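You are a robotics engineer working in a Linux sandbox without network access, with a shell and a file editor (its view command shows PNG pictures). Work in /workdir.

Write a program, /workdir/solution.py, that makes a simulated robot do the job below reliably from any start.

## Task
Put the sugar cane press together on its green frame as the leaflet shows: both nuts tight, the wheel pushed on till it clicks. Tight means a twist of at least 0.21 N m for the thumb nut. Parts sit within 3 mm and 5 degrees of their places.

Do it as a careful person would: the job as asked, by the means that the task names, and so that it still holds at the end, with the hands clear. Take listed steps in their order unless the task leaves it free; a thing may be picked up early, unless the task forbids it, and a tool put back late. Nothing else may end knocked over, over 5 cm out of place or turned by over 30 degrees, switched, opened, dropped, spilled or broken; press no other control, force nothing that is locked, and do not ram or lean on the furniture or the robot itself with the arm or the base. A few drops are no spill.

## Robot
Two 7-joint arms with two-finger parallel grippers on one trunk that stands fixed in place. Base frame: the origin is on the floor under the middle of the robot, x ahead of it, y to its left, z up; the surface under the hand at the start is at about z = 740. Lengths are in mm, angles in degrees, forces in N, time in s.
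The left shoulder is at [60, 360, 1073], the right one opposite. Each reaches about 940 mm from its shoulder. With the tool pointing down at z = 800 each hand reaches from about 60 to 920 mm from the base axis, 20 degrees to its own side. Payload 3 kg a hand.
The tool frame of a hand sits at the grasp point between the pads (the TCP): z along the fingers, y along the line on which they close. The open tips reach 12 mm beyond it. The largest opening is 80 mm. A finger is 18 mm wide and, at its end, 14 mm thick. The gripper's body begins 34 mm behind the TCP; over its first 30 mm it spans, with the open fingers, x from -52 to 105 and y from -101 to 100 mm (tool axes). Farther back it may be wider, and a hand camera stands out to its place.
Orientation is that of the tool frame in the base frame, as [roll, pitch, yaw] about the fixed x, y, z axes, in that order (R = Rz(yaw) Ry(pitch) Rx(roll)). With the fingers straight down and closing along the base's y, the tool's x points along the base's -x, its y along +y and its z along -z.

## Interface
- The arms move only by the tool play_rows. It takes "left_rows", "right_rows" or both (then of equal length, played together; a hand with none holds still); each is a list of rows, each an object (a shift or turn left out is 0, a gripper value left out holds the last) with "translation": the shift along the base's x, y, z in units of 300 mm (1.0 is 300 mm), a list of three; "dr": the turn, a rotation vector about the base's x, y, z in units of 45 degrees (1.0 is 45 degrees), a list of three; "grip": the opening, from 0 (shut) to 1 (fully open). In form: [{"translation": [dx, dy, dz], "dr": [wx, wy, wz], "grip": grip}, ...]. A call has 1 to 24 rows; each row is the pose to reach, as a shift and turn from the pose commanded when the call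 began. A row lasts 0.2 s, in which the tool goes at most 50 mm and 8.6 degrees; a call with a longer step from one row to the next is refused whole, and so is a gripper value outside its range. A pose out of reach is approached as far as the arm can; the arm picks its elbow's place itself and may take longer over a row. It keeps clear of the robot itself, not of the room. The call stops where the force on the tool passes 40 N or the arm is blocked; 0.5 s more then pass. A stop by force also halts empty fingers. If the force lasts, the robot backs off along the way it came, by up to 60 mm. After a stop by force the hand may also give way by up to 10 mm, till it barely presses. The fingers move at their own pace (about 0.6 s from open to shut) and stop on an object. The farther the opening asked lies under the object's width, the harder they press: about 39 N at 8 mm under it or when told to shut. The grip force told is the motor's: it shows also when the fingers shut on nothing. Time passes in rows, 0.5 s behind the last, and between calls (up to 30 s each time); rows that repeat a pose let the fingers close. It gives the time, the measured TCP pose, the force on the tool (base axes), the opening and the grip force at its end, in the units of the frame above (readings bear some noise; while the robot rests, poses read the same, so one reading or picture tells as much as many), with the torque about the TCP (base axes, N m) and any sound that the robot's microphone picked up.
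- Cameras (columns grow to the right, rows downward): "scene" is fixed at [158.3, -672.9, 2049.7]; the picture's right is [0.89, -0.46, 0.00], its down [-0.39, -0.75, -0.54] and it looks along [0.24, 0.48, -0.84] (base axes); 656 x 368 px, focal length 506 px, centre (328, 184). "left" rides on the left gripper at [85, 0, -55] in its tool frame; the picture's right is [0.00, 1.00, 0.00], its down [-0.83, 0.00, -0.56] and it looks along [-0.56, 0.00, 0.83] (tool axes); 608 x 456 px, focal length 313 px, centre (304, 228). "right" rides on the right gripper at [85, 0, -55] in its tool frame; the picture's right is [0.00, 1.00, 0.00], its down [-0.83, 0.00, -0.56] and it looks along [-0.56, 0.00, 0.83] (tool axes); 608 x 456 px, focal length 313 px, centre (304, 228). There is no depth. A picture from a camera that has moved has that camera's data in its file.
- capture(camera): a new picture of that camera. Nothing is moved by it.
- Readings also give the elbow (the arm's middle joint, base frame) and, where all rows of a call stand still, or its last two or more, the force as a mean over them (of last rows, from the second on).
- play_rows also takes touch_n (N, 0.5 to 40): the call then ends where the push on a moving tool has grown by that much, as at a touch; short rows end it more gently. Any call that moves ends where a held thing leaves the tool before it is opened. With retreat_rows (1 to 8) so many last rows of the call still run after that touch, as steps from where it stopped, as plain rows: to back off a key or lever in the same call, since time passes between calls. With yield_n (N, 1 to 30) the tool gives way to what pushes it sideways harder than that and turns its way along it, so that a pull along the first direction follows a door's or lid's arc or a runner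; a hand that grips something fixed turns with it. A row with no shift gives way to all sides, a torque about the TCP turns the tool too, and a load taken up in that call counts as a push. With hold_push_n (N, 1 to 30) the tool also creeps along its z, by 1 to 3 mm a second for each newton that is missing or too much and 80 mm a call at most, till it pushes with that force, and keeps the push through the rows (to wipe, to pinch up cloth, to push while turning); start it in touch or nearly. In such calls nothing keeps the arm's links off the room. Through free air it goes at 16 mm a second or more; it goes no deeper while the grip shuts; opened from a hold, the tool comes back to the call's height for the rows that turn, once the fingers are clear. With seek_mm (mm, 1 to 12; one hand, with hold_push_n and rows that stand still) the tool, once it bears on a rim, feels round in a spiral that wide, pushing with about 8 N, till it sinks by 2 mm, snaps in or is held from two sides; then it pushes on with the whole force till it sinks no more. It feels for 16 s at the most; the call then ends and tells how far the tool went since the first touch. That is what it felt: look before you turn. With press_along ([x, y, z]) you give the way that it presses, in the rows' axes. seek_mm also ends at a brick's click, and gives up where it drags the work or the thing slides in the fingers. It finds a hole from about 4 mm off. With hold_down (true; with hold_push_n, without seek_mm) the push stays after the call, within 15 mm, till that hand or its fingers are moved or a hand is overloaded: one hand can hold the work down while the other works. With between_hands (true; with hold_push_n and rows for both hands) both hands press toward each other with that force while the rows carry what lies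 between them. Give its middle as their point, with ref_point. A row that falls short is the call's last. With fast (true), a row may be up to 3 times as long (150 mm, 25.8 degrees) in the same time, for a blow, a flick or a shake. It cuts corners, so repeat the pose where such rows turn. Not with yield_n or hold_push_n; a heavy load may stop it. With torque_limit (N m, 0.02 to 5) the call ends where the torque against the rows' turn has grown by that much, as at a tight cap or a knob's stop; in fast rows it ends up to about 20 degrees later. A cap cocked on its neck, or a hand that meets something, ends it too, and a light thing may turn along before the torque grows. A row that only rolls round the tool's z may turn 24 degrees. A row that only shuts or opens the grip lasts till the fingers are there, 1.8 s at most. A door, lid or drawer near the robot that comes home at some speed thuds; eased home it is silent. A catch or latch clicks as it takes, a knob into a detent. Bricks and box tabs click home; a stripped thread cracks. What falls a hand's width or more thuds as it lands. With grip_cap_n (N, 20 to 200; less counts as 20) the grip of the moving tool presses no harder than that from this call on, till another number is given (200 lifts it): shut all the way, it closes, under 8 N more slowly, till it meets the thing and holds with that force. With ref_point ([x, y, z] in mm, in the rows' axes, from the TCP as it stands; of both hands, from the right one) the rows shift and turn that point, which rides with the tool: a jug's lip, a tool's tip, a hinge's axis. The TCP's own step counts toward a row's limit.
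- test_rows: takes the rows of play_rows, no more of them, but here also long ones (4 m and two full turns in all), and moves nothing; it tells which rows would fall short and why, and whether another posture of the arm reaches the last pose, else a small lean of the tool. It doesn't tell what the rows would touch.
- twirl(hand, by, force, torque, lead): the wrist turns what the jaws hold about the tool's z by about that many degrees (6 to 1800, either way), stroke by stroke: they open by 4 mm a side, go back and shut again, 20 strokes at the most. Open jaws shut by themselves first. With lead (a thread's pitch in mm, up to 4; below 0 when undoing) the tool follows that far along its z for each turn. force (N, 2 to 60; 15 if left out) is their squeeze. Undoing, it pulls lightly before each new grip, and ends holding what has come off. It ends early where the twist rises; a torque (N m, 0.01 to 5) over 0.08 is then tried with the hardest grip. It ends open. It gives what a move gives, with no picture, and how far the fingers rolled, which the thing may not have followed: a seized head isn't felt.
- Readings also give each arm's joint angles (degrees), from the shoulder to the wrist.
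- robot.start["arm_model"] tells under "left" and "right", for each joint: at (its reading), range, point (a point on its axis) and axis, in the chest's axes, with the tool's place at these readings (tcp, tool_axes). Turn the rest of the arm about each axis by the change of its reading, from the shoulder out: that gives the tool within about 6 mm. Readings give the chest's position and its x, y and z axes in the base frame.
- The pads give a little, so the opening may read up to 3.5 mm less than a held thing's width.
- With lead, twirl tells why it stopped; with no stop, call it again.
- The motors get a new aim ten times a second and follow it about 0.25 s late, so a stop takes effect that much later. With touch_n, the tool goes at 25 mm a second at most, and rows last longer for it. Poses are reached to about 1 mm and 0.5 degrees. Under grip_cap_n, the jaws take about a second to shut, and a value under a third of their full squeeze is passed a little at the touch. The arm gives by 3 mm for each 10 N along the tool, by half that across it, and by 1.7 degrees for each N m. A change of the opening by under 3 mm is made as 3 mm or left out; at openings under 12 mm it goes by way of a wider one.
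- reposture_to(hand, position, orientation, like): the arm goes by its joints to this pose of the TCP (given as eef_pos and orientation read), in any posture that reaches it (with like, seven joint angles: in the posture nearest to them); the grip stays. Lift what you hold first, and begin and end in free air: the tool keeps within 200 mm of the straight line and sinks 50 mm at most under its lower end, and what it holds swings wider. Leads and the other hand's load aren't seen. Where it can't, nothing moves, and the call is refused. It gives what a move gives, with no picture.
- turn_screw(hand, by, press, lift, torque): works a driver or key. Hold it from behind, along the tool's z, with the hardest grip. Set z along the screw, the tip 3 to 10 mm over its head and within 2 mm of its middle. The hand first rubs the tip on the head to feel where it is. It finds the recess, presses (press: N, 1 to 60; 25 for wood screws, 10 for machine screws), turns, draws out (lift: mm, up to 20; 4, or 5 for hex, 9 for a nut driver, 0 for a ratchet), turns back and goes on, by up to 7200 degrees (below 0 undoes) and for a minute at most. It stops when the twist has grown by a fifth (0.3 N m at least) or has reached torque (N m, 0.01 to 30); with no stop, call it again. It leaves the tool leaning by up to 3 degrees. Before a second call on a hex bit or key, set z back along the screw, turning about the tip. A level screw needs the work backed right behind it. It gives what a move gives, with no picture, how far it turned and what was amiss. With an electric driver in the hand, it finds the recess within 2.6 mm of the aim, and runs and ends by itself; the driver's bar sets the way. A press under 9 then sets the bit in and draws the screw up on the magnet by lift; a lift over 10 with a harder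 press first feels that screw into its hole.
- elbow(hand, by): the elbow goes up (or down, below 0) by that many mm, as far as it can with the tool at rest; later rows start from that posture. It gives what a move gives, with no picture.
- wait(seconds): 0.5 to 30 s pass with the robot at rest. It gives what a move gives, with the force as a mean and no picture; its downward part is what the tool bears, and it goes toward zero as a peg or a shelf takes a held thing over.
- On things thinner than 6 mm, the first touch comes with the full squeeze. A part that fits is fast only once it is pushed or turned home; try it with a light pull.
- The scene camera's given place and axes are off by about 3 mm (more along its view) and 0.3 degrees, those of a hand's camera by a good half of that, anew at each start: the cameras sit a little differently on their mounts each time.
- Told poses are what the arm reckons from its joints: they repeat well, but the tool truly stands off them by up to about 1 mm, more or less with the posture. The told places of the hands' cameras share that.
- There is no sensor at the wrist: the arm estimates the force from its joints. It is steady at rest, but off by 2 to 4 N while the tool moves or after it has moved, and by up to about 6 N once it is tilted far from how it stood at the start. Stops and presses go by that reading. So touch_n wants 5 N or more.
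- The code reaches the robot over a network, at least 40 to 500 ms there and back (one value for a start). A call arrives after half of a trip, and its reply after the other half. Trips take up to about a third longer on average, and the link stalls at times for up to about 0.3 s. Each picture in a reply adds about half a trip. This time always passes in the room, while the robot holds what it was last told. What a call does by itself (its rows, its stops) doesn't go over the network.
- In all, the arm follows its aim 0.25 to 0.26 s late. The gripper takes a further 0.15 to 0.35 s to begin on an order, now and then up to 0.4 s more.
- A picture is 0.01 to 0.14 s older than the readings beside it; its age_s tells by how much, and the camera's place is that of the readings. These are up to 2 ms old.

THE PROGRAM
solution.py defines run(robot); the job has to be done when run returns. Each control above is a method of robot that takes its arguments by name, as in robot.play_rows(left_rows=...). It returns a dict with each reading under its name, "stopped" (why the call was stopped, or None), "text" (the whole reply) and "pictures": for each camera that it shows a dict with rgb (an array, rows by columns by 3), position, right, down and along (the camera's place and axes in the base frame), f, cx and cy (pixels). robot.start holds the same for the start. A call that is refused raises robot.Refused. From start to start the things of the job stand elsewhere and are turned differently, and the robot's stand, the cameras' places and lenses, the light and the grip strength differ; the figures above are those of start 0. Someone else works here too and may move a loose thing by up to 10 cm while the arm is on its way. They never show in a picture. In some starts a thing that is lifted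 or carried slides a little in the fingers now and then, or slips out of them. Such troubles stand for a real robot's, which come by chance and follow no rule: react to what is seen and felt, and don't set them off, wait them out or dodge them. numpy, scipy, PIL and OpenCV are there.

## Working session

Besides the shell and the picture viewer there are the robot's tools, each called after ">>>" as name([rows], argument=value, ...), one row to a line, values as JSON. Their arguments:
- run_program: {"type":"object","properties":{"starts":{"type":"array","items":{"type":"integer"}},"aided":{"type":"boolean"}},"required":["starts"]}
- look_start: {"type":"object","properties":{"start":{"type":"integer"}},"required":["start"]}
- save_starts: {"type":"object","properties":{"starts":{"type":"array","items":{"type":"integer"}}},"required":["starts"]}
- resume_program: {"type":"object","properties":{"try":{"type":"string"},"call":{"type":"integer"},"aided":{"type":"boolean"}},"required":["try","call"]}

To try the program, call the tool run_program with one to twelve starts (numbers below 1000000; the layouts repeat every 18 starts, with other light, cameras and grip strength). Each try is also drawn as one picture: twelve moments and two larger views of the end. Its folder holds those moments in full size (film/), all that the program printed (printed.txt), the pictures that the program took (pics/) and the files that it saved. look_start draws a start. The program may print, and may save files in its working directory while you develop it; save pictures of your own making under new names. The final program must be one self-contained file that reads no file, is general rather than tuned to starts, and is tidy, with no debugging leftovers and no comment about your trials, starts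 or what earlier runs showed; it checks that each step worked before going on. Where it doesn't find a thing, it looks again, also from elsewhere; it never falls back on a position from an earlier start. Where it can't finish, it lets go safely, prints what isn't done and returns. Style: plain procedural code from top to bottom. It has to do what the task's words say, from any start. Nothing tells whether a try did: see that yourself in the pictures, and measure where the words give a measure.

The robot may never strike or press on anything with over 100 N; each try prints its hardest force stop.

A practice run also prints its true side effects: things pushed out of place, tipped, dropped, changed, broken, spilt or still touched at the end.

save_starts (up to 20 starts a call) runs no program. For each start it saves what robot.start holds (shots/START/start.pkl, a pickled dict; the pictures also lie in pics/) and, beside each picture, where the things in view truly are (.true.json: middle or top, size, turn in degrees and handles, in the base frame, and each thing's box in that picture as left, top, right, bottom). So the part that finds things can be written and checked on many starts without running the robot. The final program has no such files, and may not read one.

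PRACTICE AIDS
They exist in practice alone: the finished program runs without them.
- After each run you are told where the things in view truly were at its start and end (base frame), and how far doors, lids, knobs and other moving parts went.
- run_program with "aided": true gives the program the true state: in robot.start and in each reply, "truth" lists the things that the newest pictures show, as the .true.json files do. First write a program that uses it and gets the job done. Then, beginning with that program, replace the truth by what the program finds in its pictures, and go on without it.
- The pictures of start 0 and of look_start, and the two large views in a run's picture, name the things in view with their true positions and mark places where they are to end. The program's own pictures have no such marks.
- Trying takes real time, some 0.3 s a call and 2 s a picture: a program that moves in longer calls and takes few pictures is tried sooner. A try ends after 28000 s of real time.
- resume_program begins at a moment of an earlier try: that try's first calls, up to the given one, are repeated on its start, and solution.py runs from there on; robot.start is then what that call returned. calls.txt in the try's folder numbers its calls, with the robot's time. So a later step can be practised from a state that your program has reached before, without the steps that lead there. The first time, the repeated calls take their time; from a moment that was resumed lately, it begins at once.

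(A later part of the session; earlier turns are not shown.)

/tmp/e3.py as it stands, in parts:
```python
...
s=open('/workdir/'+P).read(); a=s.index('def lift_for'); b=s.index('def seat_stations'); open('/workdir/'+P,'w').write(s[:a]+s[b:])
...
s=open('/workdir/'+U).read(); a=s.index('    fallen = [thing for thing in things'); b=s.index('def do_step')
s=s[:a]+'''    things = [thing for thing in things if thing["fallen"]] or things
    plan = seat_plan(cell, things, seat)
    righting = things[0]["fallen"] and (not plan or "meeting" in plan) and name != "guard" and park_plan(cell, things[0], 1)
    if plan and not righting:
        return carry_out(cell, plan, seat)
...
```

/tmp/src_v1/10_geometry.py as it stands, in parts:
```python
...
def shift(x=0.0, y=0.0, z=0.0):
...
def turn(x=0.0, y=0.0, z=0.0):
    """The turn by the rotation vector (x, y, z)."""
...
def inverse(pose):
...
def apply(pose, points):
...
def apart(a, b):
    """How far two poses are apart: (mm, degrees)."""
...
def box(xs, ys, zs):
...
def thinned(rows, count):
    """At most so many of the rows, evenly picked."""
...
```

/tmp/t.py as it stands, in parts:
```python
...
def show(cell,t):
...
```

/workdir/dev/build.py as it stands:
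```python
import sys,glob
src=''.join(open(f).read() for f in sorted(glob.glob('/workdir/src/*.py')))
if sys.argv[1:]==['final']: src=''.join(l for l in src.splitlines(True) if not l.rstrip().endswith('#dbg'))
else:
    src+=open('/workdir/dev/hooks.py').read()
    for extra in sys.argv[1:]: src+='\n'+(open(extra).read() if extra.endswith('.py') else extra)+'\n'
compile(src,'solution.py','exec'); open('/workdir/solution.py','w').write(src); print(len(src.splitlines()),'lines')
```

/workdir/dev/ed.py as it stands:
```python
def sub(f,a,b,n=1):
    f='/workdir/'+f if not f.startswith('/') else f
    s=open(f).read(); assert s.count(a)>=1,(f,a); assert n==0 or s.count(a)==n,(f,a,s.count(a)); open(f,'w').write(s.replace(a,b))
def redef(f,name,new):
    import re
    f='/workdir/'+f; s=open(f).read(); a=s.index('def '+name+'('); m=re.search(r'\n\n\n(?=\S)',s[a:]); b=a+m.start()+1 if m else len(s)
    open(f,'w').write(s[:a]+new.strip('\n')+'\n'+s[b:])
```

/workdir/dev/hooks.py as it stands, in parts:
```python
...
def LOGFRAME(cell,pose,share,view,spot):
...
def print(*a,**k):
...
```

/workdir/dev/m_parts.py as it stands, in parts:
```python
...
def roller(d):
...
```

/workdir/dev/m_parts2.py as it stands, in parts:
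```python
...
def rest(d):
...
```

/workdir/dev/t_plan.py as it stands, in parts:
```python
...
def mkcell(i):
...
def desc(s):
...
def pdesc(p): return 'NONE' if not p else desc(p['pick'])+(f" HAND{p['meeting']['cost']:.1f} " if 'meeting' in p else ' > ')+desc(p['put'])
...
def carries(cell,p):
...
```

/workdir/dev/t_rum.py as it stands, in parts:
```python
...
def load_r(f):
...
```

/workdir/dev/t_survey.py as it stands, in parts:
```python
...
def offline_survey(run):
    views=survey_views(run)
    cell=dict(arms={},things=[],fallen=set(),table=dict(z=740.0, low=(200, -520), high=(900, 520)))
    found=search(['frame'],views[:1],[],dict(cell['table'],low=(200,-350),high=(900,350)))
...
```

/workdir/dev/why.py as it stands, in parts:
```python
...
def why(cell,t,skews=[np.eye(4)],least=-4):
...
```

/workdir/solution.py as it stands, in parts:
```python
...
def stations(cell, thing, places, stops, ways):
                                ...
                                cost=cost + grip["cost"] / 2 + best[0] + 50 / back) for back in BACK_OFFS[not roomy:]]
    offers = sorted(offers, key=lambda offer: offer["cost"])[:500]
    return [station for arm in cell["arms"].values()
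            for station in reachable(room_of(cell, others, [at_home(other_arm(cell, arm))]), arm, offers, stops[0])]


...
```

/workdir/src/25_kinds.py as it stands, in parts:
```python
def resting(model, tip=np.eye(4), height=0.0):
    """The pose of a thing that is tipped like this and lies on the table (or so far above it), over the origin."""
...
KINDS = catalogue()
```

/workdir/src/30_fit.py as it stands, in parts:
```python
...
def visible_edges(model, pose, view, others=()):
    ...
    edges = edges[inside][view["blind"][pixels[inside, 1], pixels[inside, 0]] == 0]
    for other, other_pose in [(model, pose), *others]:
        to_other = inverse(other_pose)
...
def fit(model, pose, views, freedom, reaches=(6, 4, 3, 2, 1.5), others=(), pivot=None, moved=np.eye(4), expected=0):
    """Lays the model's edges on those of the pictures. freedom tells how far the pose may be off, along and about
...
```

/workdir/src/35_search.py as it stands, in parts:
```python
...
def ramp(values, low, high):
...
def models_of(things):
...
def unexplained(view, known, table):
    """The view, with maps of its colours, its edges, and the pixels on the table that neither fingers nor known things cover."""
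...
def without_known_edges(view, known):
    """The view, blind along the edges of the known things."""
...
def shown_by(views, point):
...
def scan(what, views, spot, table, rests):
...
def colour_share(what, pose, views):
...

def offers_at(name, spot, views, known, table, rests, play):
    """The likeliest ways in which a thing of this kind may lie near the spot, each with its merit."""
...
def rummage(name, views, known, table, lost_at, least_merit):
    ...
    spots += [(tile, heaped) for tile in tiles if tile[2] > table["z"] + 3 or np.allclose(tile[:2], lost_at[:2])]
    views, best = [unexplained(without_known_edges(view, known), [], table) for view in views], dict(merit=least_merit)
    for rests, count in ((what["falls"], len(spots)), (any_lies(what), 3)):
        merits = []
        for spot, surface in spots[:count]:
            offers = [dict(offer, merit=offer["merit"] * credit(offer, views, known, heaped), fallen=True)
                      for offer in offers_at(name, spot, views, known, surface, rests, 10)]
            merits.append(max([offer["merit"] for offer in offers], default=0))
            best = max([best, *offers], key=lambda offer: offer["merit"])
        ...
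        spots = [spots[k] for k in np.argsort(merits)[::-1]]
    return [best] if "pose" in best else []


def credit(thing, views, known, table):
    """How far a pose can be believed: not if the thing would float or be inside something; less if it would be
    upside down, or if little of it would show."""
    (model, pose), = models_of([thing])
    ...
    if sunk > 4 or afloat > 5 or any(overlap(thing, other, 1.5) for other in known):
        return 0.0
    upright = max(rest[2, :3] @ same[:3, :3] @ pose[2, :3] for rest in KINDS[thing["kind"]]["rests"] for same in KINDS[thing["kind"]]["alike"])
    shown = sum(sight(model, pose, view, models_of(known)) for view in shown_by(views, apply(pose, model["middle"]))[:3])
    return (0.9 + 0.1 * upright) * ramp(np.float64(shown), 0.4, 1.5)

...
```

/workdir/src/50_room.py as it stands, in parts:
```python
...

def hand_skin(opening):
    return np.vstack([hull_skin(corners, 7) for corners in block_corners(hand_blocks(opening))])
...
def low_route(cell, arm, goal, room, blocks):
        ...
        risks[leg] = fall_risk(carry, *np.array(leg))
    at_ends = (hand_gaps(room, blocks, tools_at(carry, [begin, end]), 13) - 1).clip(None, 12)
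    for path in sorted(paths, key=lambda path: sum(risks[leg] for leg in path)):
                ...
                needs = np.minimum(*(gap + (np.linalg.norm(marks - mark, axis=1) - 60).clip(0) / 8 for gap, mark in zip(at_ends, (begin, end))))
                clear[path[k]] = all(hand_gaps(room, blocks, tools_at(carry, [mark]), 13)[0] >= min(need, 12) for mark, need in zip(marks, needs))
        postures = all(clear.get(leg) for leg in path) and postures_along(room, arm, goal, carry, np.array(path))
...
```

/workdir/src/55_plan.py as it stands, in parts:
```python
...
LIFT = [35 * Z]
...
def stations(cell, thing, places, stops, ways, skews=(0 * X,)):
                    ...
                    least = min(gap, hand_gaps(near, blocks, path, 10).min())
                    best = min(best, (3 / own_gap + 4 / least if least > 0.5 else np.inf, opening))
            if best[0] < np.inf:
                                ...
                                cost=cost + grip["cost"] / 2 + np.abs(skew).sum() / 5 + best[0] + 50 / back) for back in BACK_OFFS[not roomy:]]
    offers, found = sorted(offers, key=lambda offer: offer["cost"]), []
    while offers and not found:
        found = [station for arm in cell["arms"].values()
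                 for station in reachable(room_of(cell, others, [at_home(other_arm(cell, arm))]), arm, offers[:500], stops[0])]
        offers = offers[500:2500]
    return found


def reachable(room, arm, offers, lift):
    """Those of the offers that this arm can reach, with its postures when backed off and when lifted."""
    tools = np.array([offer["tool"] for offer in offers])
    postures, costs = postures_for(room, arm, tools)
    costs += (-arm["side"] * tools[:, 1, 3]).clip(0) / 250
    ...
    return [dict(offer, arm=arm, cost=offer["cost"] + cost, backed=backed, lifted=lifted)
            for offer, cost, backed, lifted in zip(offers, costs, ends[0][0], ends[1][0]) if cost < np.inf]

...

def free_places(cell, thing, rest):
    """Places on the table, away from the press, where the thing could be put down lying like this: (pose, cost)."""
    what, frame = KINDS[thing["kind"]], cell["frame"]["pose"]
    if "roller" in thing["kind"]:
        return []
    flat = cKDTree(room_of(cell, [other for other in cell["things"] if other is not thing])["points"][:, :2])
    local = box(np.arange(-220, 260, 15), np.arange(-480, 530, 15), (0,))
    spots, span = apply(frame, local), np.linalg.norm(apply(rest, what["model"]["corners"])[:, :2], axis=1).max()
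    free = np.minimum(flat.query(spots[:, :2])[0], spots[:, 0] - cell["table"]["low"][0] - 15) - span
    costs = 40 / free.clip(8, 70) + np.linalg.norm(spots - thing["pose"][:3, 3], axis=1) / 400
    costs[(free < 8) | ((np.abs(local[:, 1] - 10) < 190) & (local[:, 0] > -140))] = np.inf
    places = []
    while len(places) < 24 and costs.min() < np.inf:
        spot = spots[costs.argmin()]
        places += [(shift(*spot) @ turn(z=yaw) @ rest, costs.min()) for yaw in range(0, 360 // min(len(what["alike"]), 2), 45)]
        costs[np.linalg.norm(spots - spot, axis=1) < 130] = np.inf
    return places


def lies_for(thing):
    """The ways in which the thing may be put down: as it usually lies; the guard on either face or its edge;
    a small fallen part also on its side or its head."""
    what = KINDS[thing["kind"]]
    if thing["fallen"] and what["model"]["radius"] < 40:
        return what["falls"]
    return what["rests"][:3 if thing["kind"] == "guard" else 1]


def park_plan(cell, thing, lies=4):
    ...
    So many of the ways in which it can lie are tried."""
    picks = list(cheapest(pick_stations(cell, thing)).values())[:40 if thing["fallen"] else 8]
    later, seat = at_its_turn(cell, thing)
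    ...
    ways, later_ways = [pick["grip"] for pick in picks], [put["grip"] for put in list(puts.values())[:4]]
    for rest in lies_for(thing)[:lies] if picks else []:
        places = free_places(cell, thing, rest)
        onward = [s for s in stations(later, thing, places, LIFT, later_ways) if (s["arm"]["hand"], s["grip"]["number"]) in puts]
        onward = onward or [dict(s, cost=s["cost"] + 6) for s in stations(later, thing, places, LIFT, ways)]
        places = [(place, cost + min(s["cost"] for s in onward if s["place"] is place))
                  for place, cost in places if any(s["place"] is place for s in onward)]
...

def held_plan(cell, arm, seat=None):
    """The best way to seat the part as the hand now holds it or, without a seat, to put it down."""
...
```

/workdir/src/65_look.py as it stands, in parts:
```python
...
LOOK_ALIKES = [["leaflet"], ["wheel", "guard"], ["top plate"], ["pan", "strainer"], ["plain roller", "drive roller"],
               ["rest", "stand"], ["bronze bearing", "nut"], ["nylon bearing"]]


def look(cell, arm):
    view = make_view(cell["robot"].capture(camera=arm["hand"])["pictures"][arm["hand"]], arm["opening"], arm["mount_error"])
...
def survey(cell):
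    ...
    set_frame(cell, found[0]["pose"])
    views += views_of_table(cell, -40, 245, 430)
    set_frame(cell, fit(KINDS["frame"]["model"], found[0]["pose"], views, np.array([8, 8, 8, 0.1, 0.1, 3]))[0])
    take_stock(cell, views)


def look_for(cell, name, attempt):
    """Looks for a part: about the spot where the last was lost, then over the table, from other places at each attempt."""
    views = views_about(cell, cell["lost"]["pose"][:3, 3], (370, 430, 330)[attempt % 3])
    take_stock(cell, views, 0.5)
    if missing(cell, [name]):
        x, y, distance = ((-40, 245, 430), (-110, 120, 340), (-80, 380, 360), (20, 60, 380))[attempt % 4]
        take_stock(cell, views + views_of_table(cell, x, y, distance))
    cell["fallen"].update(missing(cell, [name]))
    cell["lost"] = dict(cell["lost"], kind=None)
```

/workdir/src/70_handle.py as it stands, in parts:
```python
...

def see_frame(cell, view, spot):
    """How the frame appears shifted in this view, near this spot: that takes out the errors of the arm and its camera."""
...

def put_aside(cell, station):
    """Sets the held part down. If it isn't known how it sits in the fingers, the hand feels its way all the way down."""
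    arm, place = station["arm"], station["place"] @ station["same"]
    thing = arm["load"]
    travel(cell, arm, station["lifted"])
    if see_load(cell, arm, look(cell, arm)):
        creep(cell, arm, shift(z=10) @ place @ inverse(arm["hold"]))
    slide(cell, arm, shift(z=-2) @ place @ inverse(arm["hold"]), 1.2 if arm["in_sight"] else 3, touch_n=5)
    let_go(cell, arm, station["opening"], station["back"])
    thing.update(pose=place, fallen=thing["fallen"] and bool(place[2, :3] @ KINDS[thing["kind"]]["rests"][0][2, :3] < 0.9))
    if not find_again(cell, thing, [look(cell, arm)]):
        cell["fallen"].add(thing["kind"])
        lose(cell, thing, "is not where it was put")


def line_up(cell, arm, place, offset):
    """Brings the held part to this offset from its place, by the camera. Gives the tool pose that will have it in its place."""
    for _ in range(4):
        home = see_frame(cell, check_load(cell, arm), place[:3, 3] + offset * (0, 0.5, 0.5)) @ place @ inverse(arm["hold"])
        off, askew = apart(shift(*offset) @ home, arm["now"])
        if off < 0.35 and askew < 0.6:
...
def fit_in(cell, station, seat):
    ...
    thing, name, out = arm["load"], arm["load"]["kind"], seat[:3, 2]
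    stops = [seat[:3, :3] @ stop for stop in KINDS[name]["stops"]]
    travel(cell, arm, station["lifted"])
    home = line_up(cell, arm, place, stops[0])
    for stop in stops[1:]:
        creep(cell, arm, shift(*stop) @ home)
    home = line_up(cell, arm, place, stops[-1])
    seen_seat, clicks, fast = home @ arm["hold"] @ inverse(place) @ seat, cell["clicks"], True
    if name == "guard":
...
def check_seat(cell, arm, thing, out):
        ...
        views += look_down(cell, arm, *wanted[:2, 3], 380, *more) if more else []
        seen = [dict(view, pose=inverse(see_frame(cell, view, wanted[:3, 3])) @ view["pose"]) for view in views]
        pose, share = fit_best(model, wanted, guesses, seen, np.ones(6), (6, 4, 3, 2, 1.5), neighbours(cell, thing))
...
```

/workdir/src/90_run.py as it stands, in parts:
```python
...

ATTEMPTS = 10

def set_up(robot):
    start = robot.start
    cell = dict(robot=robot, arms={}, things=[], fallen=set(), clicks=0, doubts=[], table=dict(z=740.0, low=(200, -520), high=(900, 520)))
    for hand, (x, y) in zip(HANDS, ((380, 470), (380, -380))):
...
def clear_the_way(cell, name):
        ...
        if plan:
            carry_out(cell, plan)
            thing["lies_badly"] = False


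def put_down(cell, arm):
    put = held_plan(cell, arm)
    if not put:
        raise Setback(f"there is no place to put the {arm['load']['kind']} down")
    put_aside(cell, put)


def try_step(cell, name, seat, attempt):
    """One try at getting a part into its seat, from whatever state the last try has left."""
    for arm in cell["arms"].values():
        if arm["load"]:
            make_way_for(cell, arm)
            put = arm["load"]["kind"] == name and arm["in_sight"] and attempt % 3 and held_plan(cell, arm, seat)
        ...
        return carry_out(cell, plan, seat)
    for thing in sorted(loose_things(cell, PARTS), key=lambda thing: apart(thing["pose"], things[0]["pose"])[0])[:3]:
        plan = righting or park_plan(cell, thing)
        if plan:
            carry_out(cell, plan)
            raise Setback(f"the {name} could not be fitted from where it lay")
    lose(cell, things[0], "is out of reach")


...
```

```bash
cd /workdir && python - <<'E'
exec(open('dev/ed.py').read())
f='src/55_plan.py'
sub(f,'''                    best = min(best, (3 / own_gap + 4 / least if least > 0.5 else np.inf, opening))''',
'''                    best = min(best, (3 / own_gap + 4 / least if least > 0.5 else np.inf, opening), key=lambda entry: entry[0])''')
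redef(f,'free_places','''
def free_places(cell, thing, rest):
    """Places on the table, away from the press, where the thing could be put down lying like this: (pose, cost)."""
    what, frame = KINDS[thing["kind"]], cell["frame"]["pose"]
    flat = cKDTree(room_of(cell, [other for other in cell["things"] if other is not thing])["points"][:, :2])
    local = box(np.arange(-220, 260, 15), np.arange(-480, 530, 15), (0,))
    spots, span = apply(frame, local), np.linalg.norm(apply(rest, what["model"]["corners"])[:, :2], axis=1).max()
    free = np.minimum(flat.query(spots[:, :2])[0], spots[:, 0] - cell["table"]["low"][0] - 15) - span
    costs = 40 / free.clip(8, 70) + np.linalg.norm(spots - thing["pose"][:3, 3], axis=1) / 400
    costs[(free < 8) | ((np.abs(local[:, 1] - 10) < 190) & (local[:, 0] > -140))] = np.inf
    for spot in cell["keep_free"]:
        costs[np.linalg.norm(spots - spot, axis=1) < 130 + span] = np.inf
    places = []
    while len(places) < 24 and costs.min() < np.inf:
        spot = spots[costs.argmin()]
        places += [(shift(*spot) @ turn(z=yaw) @ rest, costs.min()) for yaw in range(0, 360 // min(len(what["alike"]), 2), 45)]
        costs[np.linalg.norm(spots - spot, axis=1) < 130] = np.inf
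    return places


def free_cradles(cell, roller):
    """The places on the rollers' rest that nothing lies in: (pose, cost)."""
    room = room_of(cell, [other for other in cell["things"] if other is not roller and other["kind"] != "rest"])
    cradles = [rest["pose"] @ turn(z=yaw) @ shift(x, 0, 36) for rest in cell["things"] if rest["kind"] == "rest"
               for yaw in (0, 180) for x in (39, -39)]
    return [(pose, -5) for pose in cradles if room["tree"].query(apply(pose, KINDS[roller["kind"]]["model"]["skin"]))[0].min() > 5]
''')
redef(f,'lies_for','''
def places_for(cell, thing):
    """Lists of places where the part may be put down, one list for each way in which it may lie there: as it usually does;
    the guard on either face, or aslant so that it sinks on to its funnel; a small fallen part also on its side or its head."""
    what = KINDS[thing["kind"]]
    lies = what["falls"] if thing["fallen"] and what["model"]["radius"] < 40 else what["rests"][:1]
    if "roller" in thing["kind"]:
        return [free_cradles(cell, thing) + free_places(cell, thing, resting(what["model"]))]
    if thing["kind"] == "guard":
        lies = [*what["rests"][:2], resting(what["model"], turn(y=-45))]
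    return [free_places(cell, thing, lie) for lie in lies]
''')
sub(f,'[:40 if thing["fallen"] else 8]','[:40 if thing["fallen"] or thing["kind"] == "guard" else 8]')
sub(f,'''    for rest in lies_for(thing)[:lies] if picks else []:
        places = free_places(cell, thing, rest)
''','''    for places in places_for(cell, thing)[:lies] if picks else []:
''')
redef(f,'held_plan','''
def freeing_plan(cell, thing, seat):
    """For a part that can't be fitted from where it lies: the way to move a loose part that keeps the hands from its seat
    or from it, or else to move the part itself."""
    for spot, ways_in in (((cell["frame"]["pose"] @ seat)[:3, 3], lambda room: seat_stations(room, thing, seat)),
                          (thing["pose"][:3, 3], lambda room: pick_stations(room, thing))):
        near = sorted((other for other in loose_things(cell, PARTS) if other is not thing), key=lambda other: np.linalg.norm(other["pose"][:3, 3] - spot))
        things = cell["things"]
        for blocker in [] if ways_in(cell) else near[:4]:
            things = [other for other in things if other is not blocker]
            if ways_in(dict(cell, things=things)):
                return park_plan(dict(cell, keep_free=[spot]), blocker)
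    return park_plan(cell, thing)


def held_plan(cell, arm, seat=None):
    """The best way to seat the part as the hand now holds it or, without a seat, to put it down: if need be, as it hangs."""
    thing, ways = arm["load"], [dict(arm["grip"], pose=inverse(arm["hold"]))]
    if seat is not None:
        return best_plan(put for put in seat_stations(cell, thing, seat, ways) if put["arm"] is arm)
    hanging = free_places(cell, thing, resting(KINDS[thing["kind"]]["model"], thing["pose"]))
    places = sum(places_for(cell, thing), [(thing["came_from"], 10 * thing["fallen"])] + [(place, cost + 15) for place, cost in hanging])
    return best_plan(put for put in stations(cell, thing, places, LIFT, ways) if put["arm"] is arm)
''')
sub(f,'''    offers, found = sorted(offers, key=lambda offer: offer["cost"]), []
    while offers and not found:
        found = [station for arm in cell["arms"].values()
                 for station in reachable(room_of(cell, others, [at_home(other_arm(cell, arm))]), arm, offers[:500], stops[0])]
        offers = offers[500:2500]
    return found
''','''    offers = sorted(offers, key=lambda offer: offer["cost"])
    return [station for arm in cell["arms"].values()
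            for station in reachable(room_of(cell, others, [at_home(other_arm(cell, arm))]), arm, offers, stops[0])]
''')
sub(f,'''    """Those of the offers that this arm can reach, with its postures when backed off and when lifted."""
    tools = np.array([offer["tool"] for offer in offers])
''','''    """Those of the first offers that this arm can reach, with its postures when backed off and when lifted; if none, of the next."""
    if not offers:
        return []
    offers, more = offers[:500], offers[500:1500]
    tools = np.array([offer["tool"] for offer in offers])
''')
sub(f,'''ends[0][0], ends[1][0]) if cost < np.inf]''','''ends[0][0], ends[1][0]) if cost < np.inf] or reachable(room, arm, more, lift)''')

f='src/90_run.py'
sub(f,'ATTEMPTS = 10','ATTEMPTS = 14')
sub(f,'doubts=[], table','doubts=[], keep_free=[],\n                table')
redef(f,'put_down','''
def put_down(cell, arm):
    """Puts the held part on a free place; if there is none within reach, straight down."""
    put = held_plan(cell, arm)
    if put:
        return put_aside(cell, put)
    thing = arm["load"]
    slide(cell, arm, shift(z=cell["table"]["z"] - arm["now"][2, 3]) @ arm["now"], 5, touch_n=5)
    let_go(cell, arm, arm["opening"] + 14, 50)
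    cell["fallen"].add(thing["kind"])
    lose(cell, thing, "had to be set down where it was")
''')
sub(f,'''    for thing in sorted(loose_things(cell, PARTS), key=lambda thing: apart(thing["pose"], things[0]["pose"])[0])[:3]:
        plan = righting or park_plan(cell, thing)
        if plan:
            carry_out(cell, plan)
            raise Setback(f"the {name} could not be fitted from where it lay")
    lose(cell, things[0], "is out of reach")
''','''    plan = righting or freeing_plan(cell, things[0], seat)
    if not plan:
        lose(cell, things[0], "is out of reach")
    carry_out(cell, plan)
    raise Setback(f"the {name} could not be fitted from where it lay")
''')

f='src/70_handle.py'
redef(f,'put_aside','''
def put_aside(cell, station):
    """Lowers the held part to its place till it touches, lets go of it and looks how it lies."""
    arm, place = station["arm"], station["place"] @ station["same"]
    thing = arm["load"]
    travel(cell, arm, station["lifted"])
    see_load(cell, arm, look(cell, arm))
    home = place @ inverse(arm["hold"])
    if not slide(cell, arm, shift(z=10) @ home, 3, touch_n=7):
        slide(cell, arm, shift(z=-2) @ home, 1.2, touch_n=5)
    let_go(cell, arm, station["opening"], station["back"])
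    thing.update(pose=place, fallen=thing["fallen"] and bool(place[2, :3] @ KINDS[thing["kind"]]["rests"][0][2, :3] < 0.9), lies_badly=False)
    if not find_again(cell, thing, [look(cell, arm)]):
        cell["fallen"].add(thing["kind"])
        lose(cell, thing, "is not where it was put")
''')
redef(f,'see_frame','''
def see_frame(cell, views, spot, load=None):
    """How the frame appears shifted in these views, near this spot: that takes out the errors of the arm and its camera."""
    frame = cell["frame"]
    pose, share = fit(KINDS["frame"]["model"], frame["pose"], views, np.array([2, 2, 1.5, 0.25, 0.25, 0.3]), (8, 5, 3, 2, 1.5),
                      models_of(thing for thing in cell["things"] if thing is not frame and thing is not load), shift(*spot))
    LOGFRAME(cell, pose, share, views[-1], spot)  #dbg
    return pose @ inverse(frame["pose"]) if share > 0.15 else np.eye(4)
''')
sub(f,'''def line_up(cell, arm, place, offset):
    """Brings the held part to this offset from its place, by the camera. Gives the tool pose that will have it in its place."""
    for _ in range(4):
        home = see_frame(cell, check_load(cell, arm), place[:3, 3] + offset * (0, 0.5, 0.5)) @ place @ inverse(arm["hold"])
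''','''def line_up(cell, arm, place, offset, views):
    """Brings the held part to this offset from its place, by new views, which are added to those that it has been lined up by.
    Gives the tool pose that will have it in its place."""
    for _ in range(4):
        views.append(dict(check_load(cell, arm), held=models_of([arm["load"]])))
        home = see_frame(cell, [views[0], *views[1:][-2:]], place[:3, 3] + offset * (0, 0.5, 0.5), arm["load"]) @ place @ inverse(arm["hold"])
''')
sub(f,'''    home = line_up(cell, arm, place, stops[0])
''','''    home = line_up(cell, arm, place, stops[0], views)
''')
sub(f,'''place, stops[-1])
''','''place, stops[-1], views)
''')
sub(f,'''    stops = [seat[:3, :3] @ stop for stop in KINDS[name]["stops"]]
''','''    stops, views = [seat[:3, :3] @ stop for stop in KINDS[name]["stops"]], []
''')
sub(f,'see_frame(cell, view, wanted[:3, 3])','see_frame(cell, [view], wanted[:3, 3])')
sub('src/30_fit.py','in [(model, pose), *others]:','in [(model, pose), *others, *view.get("held", ())]:')
sub('src/90_run.py','''            carry_out(cell, plan)
            thing["lies_badly"] = False
''','''            carry_out(cell, plan)
''')

f='src/35_search.py'
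redef(f,'offers_at','''
def offer_for(name, pose, share, views):
    """A pose that has been fitted for a thing of this kind, with its merit by edges and colours."""
    return dict(kind=name, pose=pose, merit=share * ramp(colour_share(KINDS[name], pose, views), 0.1, 0.5), seated=False, fallen=False)


def offers_at(name, spot, views, known, table, rests, play):
    """The likeliest ways in which a thing of this kind may lie near the spot."""
    what, near = KINDS[name], shown_by(views, spot)[:3]
    model = dict(what["model"], edges=thinned(what["model"]["edges"], 900))
    reaches = (8, 6, 4, 3, 2, 1.5) if model["radius"] > 40 else (3, 3, 2, 1.5)
    return [offer_for(name, *fit(model, pose, near, lying_freedom(play, 10), reaches, models_of(known)), near)
            for pose in (scan(what, near, spot, table, rests)[:min(3 * len(rests), 20)] if near else [])]


def offers_about(offer, views, known):
    """Fits that begin a little off this offer."""
    model, near = KINDS[offer["kind"]]["model"], shown_by(views, offer["pose"][:3, 3])[:4]
    guesses = [shift(x, y) @ turn(z=yaw) for x, y, yaw in box((0, 4, -4), (0, 4, -4), (0, 4, -4))]
    fits = [fit(model, offer["pose"], near, lying_freedom(10, 10), (6, 4, 3, 2, 1.5), models_of(known), None, guess) for guess in guesses]
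    return [offer_for(offer["kind"], pose, share, near) for pose, share in fits if share]
''')
sub(f,'''    views, best = [unexplained(without_known_edges(view, known), [], table) for view in views], dict(merit=least_merit)
''','''    views, best = [unexplained(without_known_edges(view, known), [], table) for view in views], dict(merit=0.2)
''')
sub(f,'''            offers = [dict(offer, merit=offer["merit"] * credit(offer, views, known, heaped), fallen=True)
                      for offer in offers_at(name, spot, views, known, surface, rests, 10)]
''','''            offers = [credited(offer, views, known, heaped) for offer in offers_at(name, spot, views, known, surface, rests, 10)]
''')
sub(f,'''    return [best] if "pose" in best else []
''','''    for _ in range(2 * ("pose" in best)):
        best = max([best] + [credited(offer, views, known, heaped) for offer in offers_about(best, views, known)], key=lambda offer: offer["merit"])
    return [best] if best["merit"] > least_merit else []
''')
sub(f,'''def credit(thing, views, known, table):
    """How far a pose can be believed: not if the thing would float or be inside something; less if it would be
    upside down, or if little of it would show."""''','''def credited(thing, views, known, table):
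    """An offer for a fallen part, its merit cut to what can be believed: to nothing if the part would float or be inside
    something, to less if it would be upside down or if little of it would show."""''')
sub(f,'''        return 0.0
    upright''','''        return dict(thing, merit=0.0)
    upright''')
sub(f,'''    return (0.9 + 0.1 * upright) * ramp(np.float64(shown), 0.4, 1.5)''','''    return dict(thing, merit=thing["merit"] * (0.9 + 0.1 * upright) * ramp(np.float64(shown), 0.4, 1.5), fallen=True)''')

f='src/65_look.py'
sub(f,'''    take_stock(cell, views)


def look_for''','''    take_stock(cell, views)
    for spread in SPREADS[1:3]:
        if missing(cell, sum(LOOK_ALIKES, [])):
            take_stock(cell, views + views_of_table(cell, *spread))


def look_for''')
sub(f,'views += views_of_table(cell, -40, 245, 430)','views += views_of_table(cell, *SPREADS[0])')
sub(f,'''        x, y, distance = ((-40, 245, 430), (-110, 120, 340), (-80, 380, 360), (20, 60, 380))[attempt % 4]
        take_stock(cell, views + views_of_table(cell, x, y, distance))
''','''        take_stock(cell, views + views_of_table(cell, *SPREADS[attempt % 4]))
''')
sub(f,'''["nylon bearing"]]
''','''["nylon bearing"]]
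# Sets of views that cover the table: how far ahead of the frame, to its sides and over the table they are taken.
SPREADS = [(-40, 245, 430), (-110, 120, 340), (-80, 380, 360), (20, 60, 380)]
''')
f='src/50_room.py'
sub(f,'''    at_ends = (hand_gaps(room, blocks, tools_at(carry, [begin, end]), 13) - 1).clip(None, 12)''','''    at_ends = hand_gaps(room, blocks, tools_at(carry, [begin, end]), CARRY_GAP + 1) - 1''')
sub(f,'''[mark]), 13)[0] >= min(need, 12) for''','''[mark]), CARRY_GAP)[0] >= min(need, CARRY_GAP) for''')
sub(f,'''def hand_skin(opening):''','''CARRY_GAP = 18


def hand_skin(opening):''')
E
sed -i 's/cell=dict(arms={},things=\[\]/cell=dict(keep_free=[],arms={},things=[]/' dev/t_survey.py
python dev/build.py && (python dev/t_rum.py runs/023*/r*.pkl runs/022*/r*.pkl > /tmp/o1.txt 2>&1 & timeout 550 python dev/t_plan.py 16 0 3 > /tmp/o2.txt 2>&1; wait); cat /tmp/o1.txt /tmp/o2.txt | sed 's/np.float64//g; s/array//g'
```

```text
1981 lines
023_start51/r273.pkl guard 4 [(([ 528., -222.,  752.]), ([ 1., -0., -0.]), (0.77))] true [([528.0, -222.0, 753.0], 90)] 35s
023_start56/r084.pkl pan 4 [(([460., -12., 770.]), ([-0.,  0.,  1.]), (0.74))] true [([458.0, -11.0, 770.0], 3)] 9s
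023_start56/r162.pkl plain roller 4 [(([545., 296., 778.]), ([0. , 0.2, 1. ]), (0.53))] true [([545.0, 294.0, 779.0], 99)] 25s
023_start56/r171.pkl plain roller 8 [(([545., 296., 778.]), ([-0. ,  0.2,  1. ]), (0.51))] true [([545.0, 294.0, 779.0], 99)] 26s
023_start70/r043.pkl guard 3 [(([ 654., -554.,  752.]), ([ 1.,  0., -0.]), (0.74))] true [([654.0, -554.0, 753.0], 90)] 37s
023_start71/r034.pkl guard 4 [(([ 597., -112.,  750.]), ([1., 0., 0.]), (0.71))] true [([597.0, -111.0, 753.0], 90)] 38s
022_start41/r298.pkl guard 2 [(([ 794., -564.,  754.]), ([ 1.,  0., -0.]), (0.79))] true [([793.0, -564.0, 753.0], 90)] 25s
16 34+81s PARK0 guard l#86 c4.4 t75 > l#86 c16.1 t15 n12 L1047 hi768 max210 8s | PARK0 nut l#0 c3.4 t0 > l#0 c7.4 t0 n4 L173 hi0 max45 1s | guard l#86 c2.8 t15 HAND4.7 r#7 c3.9 t0 n9 L411 hi0 max82 1s @[-20. 320. 130.] n7 L428 hi169 max143 1s
0 30+69s PARK0 guard l#95 c4.5 t15 > l#95 c15.2 t15 OLD n3 L805 hi673 max214 4s | guard l#94 c2.6 t0 HAND5.3 r#7 c4.1 t0 n8 L380 hi0 max79 1s @[-160.  320.  130.] n6 L423 hi105 max143 1s
3 52+91s PARK0 nut l#4 c4.2 t15 > l#4 c8.2 t15 n7 L555 hi0 max85 5s | PARK0 nylon  r#1 c7.7 t30 > r#1 c7.2 t30 n7 L478 hi0 max85 1s | guard r#93 c2.9 t14 HAND6.4 l#2 c3.9 t0 n11 L392 hi64 max101 1s @[ 120. -210.  200.] n9 L442 hi442 max143 2s
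```

```bash
cd /workdir && python - <<'E'
exec(open('dev/ed.py').read())
f='src/55_plan.py'
sub(f,'''    if thing["kind"] == "guard":
        lies = [*what["rests"][:2], resting(what["model"], turn(y=-45))]
''','''    if thing["kind"] == "guard":
        lies = (what["rests"][0], 0), (what["rests"][1], 3), (resting(what["model"], turn(y=-45)), 7)
        return [[(place, cost + more) for lie, more in lies for place, cost in free_places(cell, thing, lie)]]
''')
E
timeout 550 python dev/t_plan.py 16 0 > /tmp/o2.txt 2>&1 &
cat > /tmp/t.py <<'E'
exec(open('/workdir/dev/why.py').read())
exec(open('/workdir/dev/t_rum.py').read().split("if __name__")[0].split('\n',1)[1])
d=load_r('runs/023_start56/r162.pkl'); r=rummage(d['name'],d['views'],d['known'],d['table'],d['lost_at'],.3)
cell=mkcell(2); cell.update(things=d['known']+r,frame=d['known'][0]); set_frame(cell,d['known'][0]['pose']); t=r[0]
print([desc(s) for s in list(cheapest(pick_stations(cell,t)).values())[:6]]); p=park_plan(cell,t,1); print(pdesc(p), apply(inverse(cell['frame']['pose']),p['put']['place'][:3,3]),carries(cell,p))
E
python /tmp/t.py; wait; cat /tmp/o2.txt
```

```text
['l#84 c6.1 t17', 'l#85 c6.3 t17', 'r#85 c7.4 t9', 'r#84 c7.5 t9']
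l#84 c6.1 t17 > l#84 c-2.2 t0 [  0.8 300.3  36.5] n1 L31 hi0 max46 0s
16 37+72s PARK0 guard r#2 c1.7 t7 > r#2 c21.3 t45 n13 L545 hi0 max65 2s | PARK0 nut l#0 c3.4 t0 > l#0 c7.3 t0 n8 L509 hi0 max65 1s
0 33+68s PARK0 guard l#95 c4.5 t15 > l#95 c22.3 t30 OLD n3 L816 hi685 max214 6s
```

```bash
cd /workdir && python - <<'E'
exec(open('dev/ed.py').read())
f='src/55_plan.py'
sub(f,'''        onward = onward or [dict(s, cost=s["cost"] + 6) for s in stations(later, thing, places, LIFT, ways)]
''','''        if not onward or thing["kind"] == "guard":
            onward += [dict(s, cost=s["cost"] + 6) for s in stations(later, thing, places, LIFT, ways)]
''')
E
(timeout 550 python dev/t_plan.py 16  > /tmp/o1.txt 2>&1 & timeout 550 python dev/t_plan.py 0 > /tmp/o2.txt 2>&1; wait); cat /tmp/o1.txt /tmp/o2.txt; python dev/build.py
```

```text
16 38+89s PARK0 guard l#86 c4.4 t75 > l#86 c16.1 t15 n12 L1047 hi768 max210 8s | PARK0 nut l#0 c3.4 t0 > l#0 c7.4 t0 n4 L173 hi0 max45 1s | guard l#86 c2.8 t15 HAND4.7 r#7 c3.9 t0 n9 L411 hi0 max82 0s @[-20. 320. 130.] n7 L428 hi169 max143 0s
0 34+72s PARK0 guard l#95 c4.5 t15 > l#95 c15.2 t15 OLD n3 L805 hi673 max214 5s | guard l#94 c2.6 t0 HAND5.3 r#7 c4.1 t0 n8 L380 hi0 max79 0s @[-160.  320.  130.] n6 L423 hi105 max143 1s
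1983 lines
```

```bash
cd /workdir && sed -i 's/(resting(what\["model"\], turn(y=-45)), 7)/(resting(what["model"], turn(y=-45)), 3)/' src/55_plan.py && python dev/build.py
```

```text
1983 lines
```

>>> run_program(starts=[70,57,56,63,71,72], aided=true)

```text
start 70: the program ran to its end; ended at 1371 s after 531 calls; force stops 0; side effects: none; picture: runs/024_start70/film.png
truly, at the start (base frame, mm): juice pan middle [483.0, 193.0, 755.0], turned -105.0 degrees; strainer middle [514.0, 357.0, 758.0], turned -84.0 degrees; plain roller middle [693.0, 262.0, 776.0], turned -82.0 degrees; drive roller middle [772.0, 260.0, 776.0], turned -82.0 degrees; bronze bearing middle [455.0, 75.0, 764.0], turned 73.0 degrees; nylon bearing middle [602.0, 162.0, 755.0], turned -153.0 degrees; bronze bearing middle [823.0, -255.0, 764.0], turned 171.0 degrees; nylon bearing middle [742.0, -228.0, 755.0], turned 115.0 degrees; finger guard middle [646.0, -140.0, 797.0], turned 111.0 degrees; top plate middle [460.0, -368.0, 754.0], turned -95.0 degrees; thumb nut middle [479.0, -79.0, 748.0], turned -30.0 degrees; thumb nut middle [675.0, 120.0, 748.0], turned -132.0 degrees; hand wheel middle [606.0, -324.0, 772.0], turned -89.0 degrees; guard stand middle [750.0, -340.0, 754.0], turned -90.0 degrees; roller rest middle [734.0, 252.0, 759.0], turned -82.0 degrees
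truly, at the end (base frame, mm): juice pan middle [629.0, -10.0, 767.0], turned -90.0 degrees; strainer middle [629.0, -9.0, 774.0], turned -90.0 degrees; plain roller middle [665.0, 6.0, 825.0], turned 180.0 degrees; drive roller middle [666.0, -6.0, 877.0], turned 4.0 degrees; bronze bearing middle [665.0, -74.0, 851.0], turned 90.0 degrees; nylon bearing middle [665.0, -73.0, 890.0], turned 90.0 degrees; finger guard middle [610.0, -10.0, 852.0], turned 90.0 degrees; top plate middle [664.0, -10.0, 919.0], turned -90.0 degrees; thumb nut middle [691.0, -73.0, 921.0], turned -96.0 degrees; thumb nut middle [639.0, 53.0, 921.0], turned -143.0 degrees; hand wheel middle [665.0, -126.0, 874.0], turned 1.0 degrees
Setback: the guard is not where it was put.
Setback: the pan is not where it was.
Setback: the guard is not where it was.
Setback: the guard is out of reach.
All parts of the press are in their places.

start 57: the program ran to its end; ended at 1167 s after 477 calls; force stops 0; side effects: none; picture: runs/024_start57/film.png
truly, at the start (base frame, mm): juice pan middle [506.0, 255.0, 755.0], turned 91.0 degrees; strainer middle [499.0, 438.0, 758.0], turned 153.0 degrees; plain roller middle [659.0, 378.0, 776.0], turned -106.0 degrees; drive roller middle [731.0, 345.0, 776.0], turned -106.0 degrees; bronze bearing middle [795.0, 50.0, 764.0], turned -105.0 degrees; nylon bearing middle [778.0, -21.0, 755.0], turned -166.0 degrees; bronze bearing middle [764.0, -174.0, 764.0], turned 38.0 degrees; nylon bearing middle [752.0, -79.0, 755.0], turned 91.0 degrees; finger guard middle [883.0, -387.0, 753.0], turned 64.0 degrees; top plate middle [470.0, -305.0, 754.0], turned -91.0 degrees; thumb nut middle [510.0, 126.0, 748.0], turned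 -172.0 degrees; thumb nut middle [713.0, 157.0, 748.0], turned -7.0 degrees; hand wheel middle [630.0, -208.0, 772.0], turned -77.0 degrees; roller rest middle [692.0, 352.0, 759.0], turned -106.0 degrees; guard stand middle [750.0, -290.0, 754.0], turned -90.0 degrees
truly, at the end (base frame, mm): juice pan middle [629.0, 40.0, 767.0], turned 90.0 degrees; strainer middle [629.0, 40.0, 774.0], turned 90.0 degrees; plain roller middle [665.0, 56.0, 825.0], turned -180.0 degrees; drive roller middle [666.0, 45.0, 877.0], turned 1.0 degrees; bronze bearing middle [665.0, -22.0, 851.0], turned -90.0 degrees; nylon bearing middle [665.0, 104.0, 890.0], turned 90.0 degrees; bronze bearing middle [665.0, 104.0, 851.0], turned -90.0 degrees; nylon bearing middle [665.0, -23.0, 890.0], turned -90.0 degrees; finger guard middle [611.0, 39.0, 852.0], turned -90.0 degrees; top plate middle [665.0, 39.0, 919.0], turned -90.0 degrees; thumb nut middle [691.0, -23.0, 921.0], turned 167.0 degrees; thumb nut middle [639.0, 103.0, 921.0], turned -17.0 degrees; hand wheel middle [666.0, -75.0, 874.0], turned 1.0 degrees
All parts of the press are in their places.

start 56: the program ran to its end; ended at 1407 s after 570 calls; force stops 0; side effects: none; picture: runs/024_start56/film.png
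truly, at the start (base frame, mm): juice pan middle [364.0, 201.0, 755.0], turned -91.0 degrees; strainer middle [385.0, 395.0, 758.0], turned 146.0 degrees; plain roller middle [518.0, 306.0, 776.0], turned -100.0 degrees; drive roller middle [593.0, 279.0, 776.0], turned -100.0 degrees; bronze bearing middle [320.0, 5.0, 764.0], turned 114.0 degrees; nylon bearing middle [317.0, -61.0, 755.0], turned 147.0 degrees; bronze bearing middle [619.0, -266.0, 764.0], turned -65.0 degrees; nylon bearing middle [634.0, -96.0, 755.0], turned 58.0 degrees; finger guard middle [683.0, -321.0, 755.0], turned 48.0 degrees; top plate middle [308.0, -265.0, 754.0], turned -84.0 degrees; thumb nut middle [320.0, 96.0, 748.0], turned 77.0 degrees; thumb nut middle [379.0, 104.0, 748.0], turned -161.0 degrees; hand wheel middle [468.0, -347.0, 772.0], turned -60.0 degrees; leaflet middle [789.0, 57.0, 873.0], turned -93.0 degrees; guard stand middle [639.0, -384.0, 754.0], turned -67.0 degrees
truly, at the end (base frame, mm): juice pan middle [480.0, -10.0, 767.0], turned -90.0 degrees; strainer middle [479.0, -9.0, 774.0], turned 90.0 degrees; plain roller middle [515.0, 7.0, 825.0], turned 180.0 degrees; drive roller middle [516.0, -5.0, 877.0], turned -180.0 degrees; bronze bearing middle [515.0, 54.0, 851.0], turned -90.0 degrees; nylon bearing middle [515.0, -74.0, 890.0], turned 90.0 degrees; bronze bearing middle [515.0, -74.0, 851.0], turned -90.0 degrees; nylon bearing middle [515.0, 53.0, 890.0], turned -90.0 degrees; finger guard middle [461.0, -11.0, 852.0], turned -90.0 degrees; top plate middle [515.0, -11.0, 919.0], turned -90.0 degrees; thumb nut middle [541.0, -73.0, 921.0], turned 119.0 degrees; thumb nut middle [489.0, 53.0, 921.0], turned -143.0 degrees; hand wheel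 middle [516.0, -126.0, 874.0], turned 0.0 degrees
Setback: the guard did not go in.
Setback: the nut is out of the fingers.
Setback: the nut is out of the fingers.
Setback: the nut is not where it was.
All parts of the press are in their places.

start 63: the program ran to its end; ended at 1182 s after 458 calls; force stops 0; side effects: none; picture: runs/024_start63/film.png
truly, at the start (base frame, mm): juice pan middle [419.0, 323.0, 755.0], turned 101.0 degrees; strainer middle [465.0, 551.0, 758.0], turned -9.0 degrees; plain roller middle [567.0, 353.0, 776.0], turned -83.0 degrees; drive roller middle [646.0, 350.0, 776.0], turned -83.0 degrees; bronze bearing middle [530.0, -93.0, 764.0], turned 6.0 degrees; nylon bearing middle [619.0, -93.0, 755.0], turned -150.0 degrees; bronze bearing middle [357.0, -278.0, 764.0], turned -74.0 degrees; nylon bearing middle [349.0, 176.0, 755.0], turned -163.0 degrees; finger guard middle [759.0, -192.0, 760.0], turned 94.0 degrees; top plate middle [401.0, -138.0, 754.0], turned -111.0 degrees; thumb nut middle [394.0, 60.0, 748.0], turned -91.0 degrees; thumb nut middle [718.0, 14.0, 748.0], turned -4.0 degrees; hand wheel middle [495.0, -335.0, 772.0], turned -5.0 degrees; guard stand middle [650.0, -240.0, 754.0], turned -90.0 degrees; roller rest middle [608.0, 342.0, 759.0], turned -83.0 degrees
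truly, at the end (base frame, mm): juice pan middle [531.0, 91.0, 767.0], turned 90.0 degrees; strainer middle [530.0, 90.0, 774.0], turned -90.0 degrees; plain roller middle [565.0, 107.0, 825.0], turned -180.0 degrees; drive roller middle [565.0, 94.0, 877.0], turned -180.0 degrees; bronze bearing middle [565.0, 153.0, 851.0], turned -90.0 degrees; bronze bearing middle [565.0, 27.0, 851.0], turned -91.0 degrees; nylon bearing middle [565.0, 27.0, 890.0], turned 91.0 degrees; finger guard middle [511.0, 90.0, 852.0], turned 90.0 degrees; top plate middle [565.0, 90.0, 919.0], turned -90.0 degrees; thumb nut middle [591.0, 27.0, 921.0], turned -83.0 degrees; thumb nut middle [539.0, 153.0, 921.0], turned -18.0 degrees; hand wheel middle [565.0, -26.0, 874.0], turned 1.0 degrees
All parts of the press are in their places.

start 71: the program ran to its end; ended at 1287 s after 504 calls; force stops 11, the hardest at 60 N; side effects: none; picture: runs/024_start71/film.png
truly, at the start (base frame, mm): juice pan middle [303.0, 284.0, 755.0], turned -54.0 degrees; strainer middle [340.0, 472.0, 758.0], turned 138.0 degrees; plain roller middle [494.0, 380.0, 776.0], turned -92.0 degrees; drive roller middle [571.0, 364.0, 776.0], turned -92.0 degrees; bronze bearing middle [540.0, 212.0, 764.0], turned 37.0 degrees; nylon bearing middle [449.0, -78.0, 755.0], turned -130.0 degrees; bronze bearing middle [594.0, 90.0, 764.0], turned 38.0 degrees; nylon bearing middle [300.0, 35.0, 755.0], turned -8.0 degrees; finger guard middle [543.0, -28.0, 753.0], turned -177.0 degrees; top plate middle [273.0, -300.0, 754.0], turned -89.0 degrees; thumb nut middle [291.0, 88.0, 748.0], turned 11.0 degrees; thumb nut middle [347.0, -36.0, 748.0], turned 140.0 degrees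; hand wheel middle [418.0, -247.0, 772.0], turned -60.0 degrees; roller rest middle [532.0, 362.0, 759.0], turned -92.0 degrees; guard stand middle [550.0, -240.0, 754.0], turned -90.0 degrees; leaflet middle [761.0, 43.0, 873.0], turned -89.0 degrees
truly, at the end (base frame, mm): juice pan middle [429.0, 89.0, 767.0], turned -90.0 degrees; strainer middle [429.0, 91.0, 774.0], turned 90.0 degrees; plain roller middle [465.0, 107.0, 825.0], turned 0.0 degrees; drive roller middle [465.0, 94.0, 877.0], turned -180.0 degrees; bronze bearing middle [465.0, 153.0, 851.0], turned 90.0 degrees; nylon bearing middle [449.0, -78.0, 755.0], turned -130.0 degrees; bronze bearing middle [465.0, 27.0, 851.0], turned -91.0 degrees; nylon bearing middle [696.0, 404.0, 751.0], turned 0.0 degrees; finger guard middle [708.0, -392.0, 753.0], turned 135.0 degrees; top plate middle [273.0, -300.0, 754.0], turned -89.0 degrees; thumb nut middle [291.0, 88.0, 748.0], turned 11.0 degrees; thumb nut middle [347.0, -36.0, 748.0], turned 140.0 degrees; hand wheel middle [418.0, -247.0, 772.0], turned -60.0 degrees
 tool passed its limit at 48 N (the readings are from after the stop); the commanded pose is now the measured one.
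Setback: the arm was stopped: stopped (left hand): the force on the tool passed its limit at 54 N (the readings are from after the stop); the commanded pose is now the measured one.
Setback: the arm was stopped: stopped (left hand): the force on the tool passed its limit at 60 N (the readings are from after the stop); the commanded pose is now the measured one.
Setback: the arm was stopped: stopped (left hand): the force on the tool passed its limit at 54 N (the readings are from after the stop); the commanded pose is now the measured one.
Setback: the arm was stopped: stopped (left hand): the force on the tool passed its limit at 59 N (the readings are from after the stop); the commanded pose is now the measured one.
Setback: the arm was stopped: stopped (left hand): the force on the tool passed its limit at 53 N (the readings are from after the stop); the commanded pose is now the measured one.
Setback: the arm was stopped: stopped (left hand): the force on the tool passed its limit at 46 N (the readings are from after the stop); the commanded pose is now the measured one.
Setback: the arm was stopped: stopped (left hand): the force on the tool passed its limit at 50 N (the readings are from after the stop); the commanded pose is now the measured one.
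Setback: the arm was stopped: stopped (left hand): the force on the tool passed its limit at 40 N (the readings are from after the stop); the commanded pose is now the measured one.
Setback: the nylon bearing is out of the fingers.
Setback: the nylon bearing is out of reach.
Setback: the nylon bearing could not be fitted from where it lay.
Setback: the nylon bearing could not be fitted from where it lay.
Setback: the nylon bearing is out of the fingers.
Setback: the nylon bearing could not be fitted from where it lay.
Setback: the nylon bearing could not be fitted from where it lay.
Setback: the nylon bearing is out of the fingers.
Setback: the nylon bearing could not be fitted from where it lay.
Setback: the nylon bearing could not be fitted from where it lay.
Setback: the nylon bearing could not be fitted from where it lay.
Setback: the nylon bearing could not be fitted from where it lay.
Setback: the nylon bearing could not be fitted from where it lay.
Setback: the nylon bearing could not be fitted from where it lay.
Not done: nylon bearing, nylon bearing, guard, top plate, nut, nut, wheel.

start 72: the program ran to its end; ended at 1212 s after 459 calls; force stops 0; side effects: none; picture: runs/024_start72/film.png
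truly, at the start (base frame, mm): juice pan middle [415.0, 75.0, 755.0], turned 179.0 degrees; strainer middle [455.0, 485.0, 758.0], turned -139.0 degrees; plain roller middle [631.0, 286.0, 776.0], turned -103.0 degrees; drive roller middle [704.0, 256.0, 776.0], turned -103.0 degrees; bronze bearing middle [684.0, -94.0, 764.0], turned -138.0 degrees; nylon bearing middle [454.0, -73.0, 755.0], turned -153.0 degrees; bronze bearing middle [525.0, 155.0, 764.0], turned 36.0 degrees; nylon bearing middle [610.0, -170.0, 755.0], turned -105.0 degrees; finger guard middle [703.0, 11.0, 753.0], turned -57.0 degrees; top plate middle [407.0, -294.0, 754.0], turned -90.0 degrees; thumb nut middle [413.0, 340.0, 748.0], turned 12.0 degrees; thumb nut middle [510.0, -108.0, 748.0], turned -114.0 degrees; hand wheel middle [567.0, -315.0, 772.0], turned -64.0 degrees; guard stand middle [700.0, -290.0, 754.0], turned -90.0 degrees; roller rest middle [666.0, 262.0, 759.0], turned -103.0 degrees
truly, at the end (base frame, mm): juice pan middle [580.0, 39.0, 767.0], turned 90.0 degrees; strainer middle [580.0, 40.0, 774.0], turned 90.0 degrees; plain roller middle [615.0, 57.0, 825.0], turned -180.0 degrees; drive roller middle [615.0, 45.0, 877.0], turned -179.0 degrees; bronze bearing middle [615.0, 104.0, 851.0], turned 90.0 degrees; bronze bearing middle [615.0, -23.0, 851.0], turned -90.0 degrees; nylon bearing middle [615.0, -23.0, 890.0], turned -89.0 degrees; finger guard middle [560.0, 39.0, 852.0], turned 90.0 degrees; top plate middle [615.0, 40.0, 919.0], turned -89.0 degrees; thumb nut middle [641.0, -23.0, 921.0], turned -39.0 degrees; thumb nut middle [589.0, 103.0, 921.0], turned -78.0 degrees; hand wheel middle [616.0, -76.0, 874.0], turned 1.0 degrees
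Setback: the guard is not where it was put.
All parts of the press are in their places.
```

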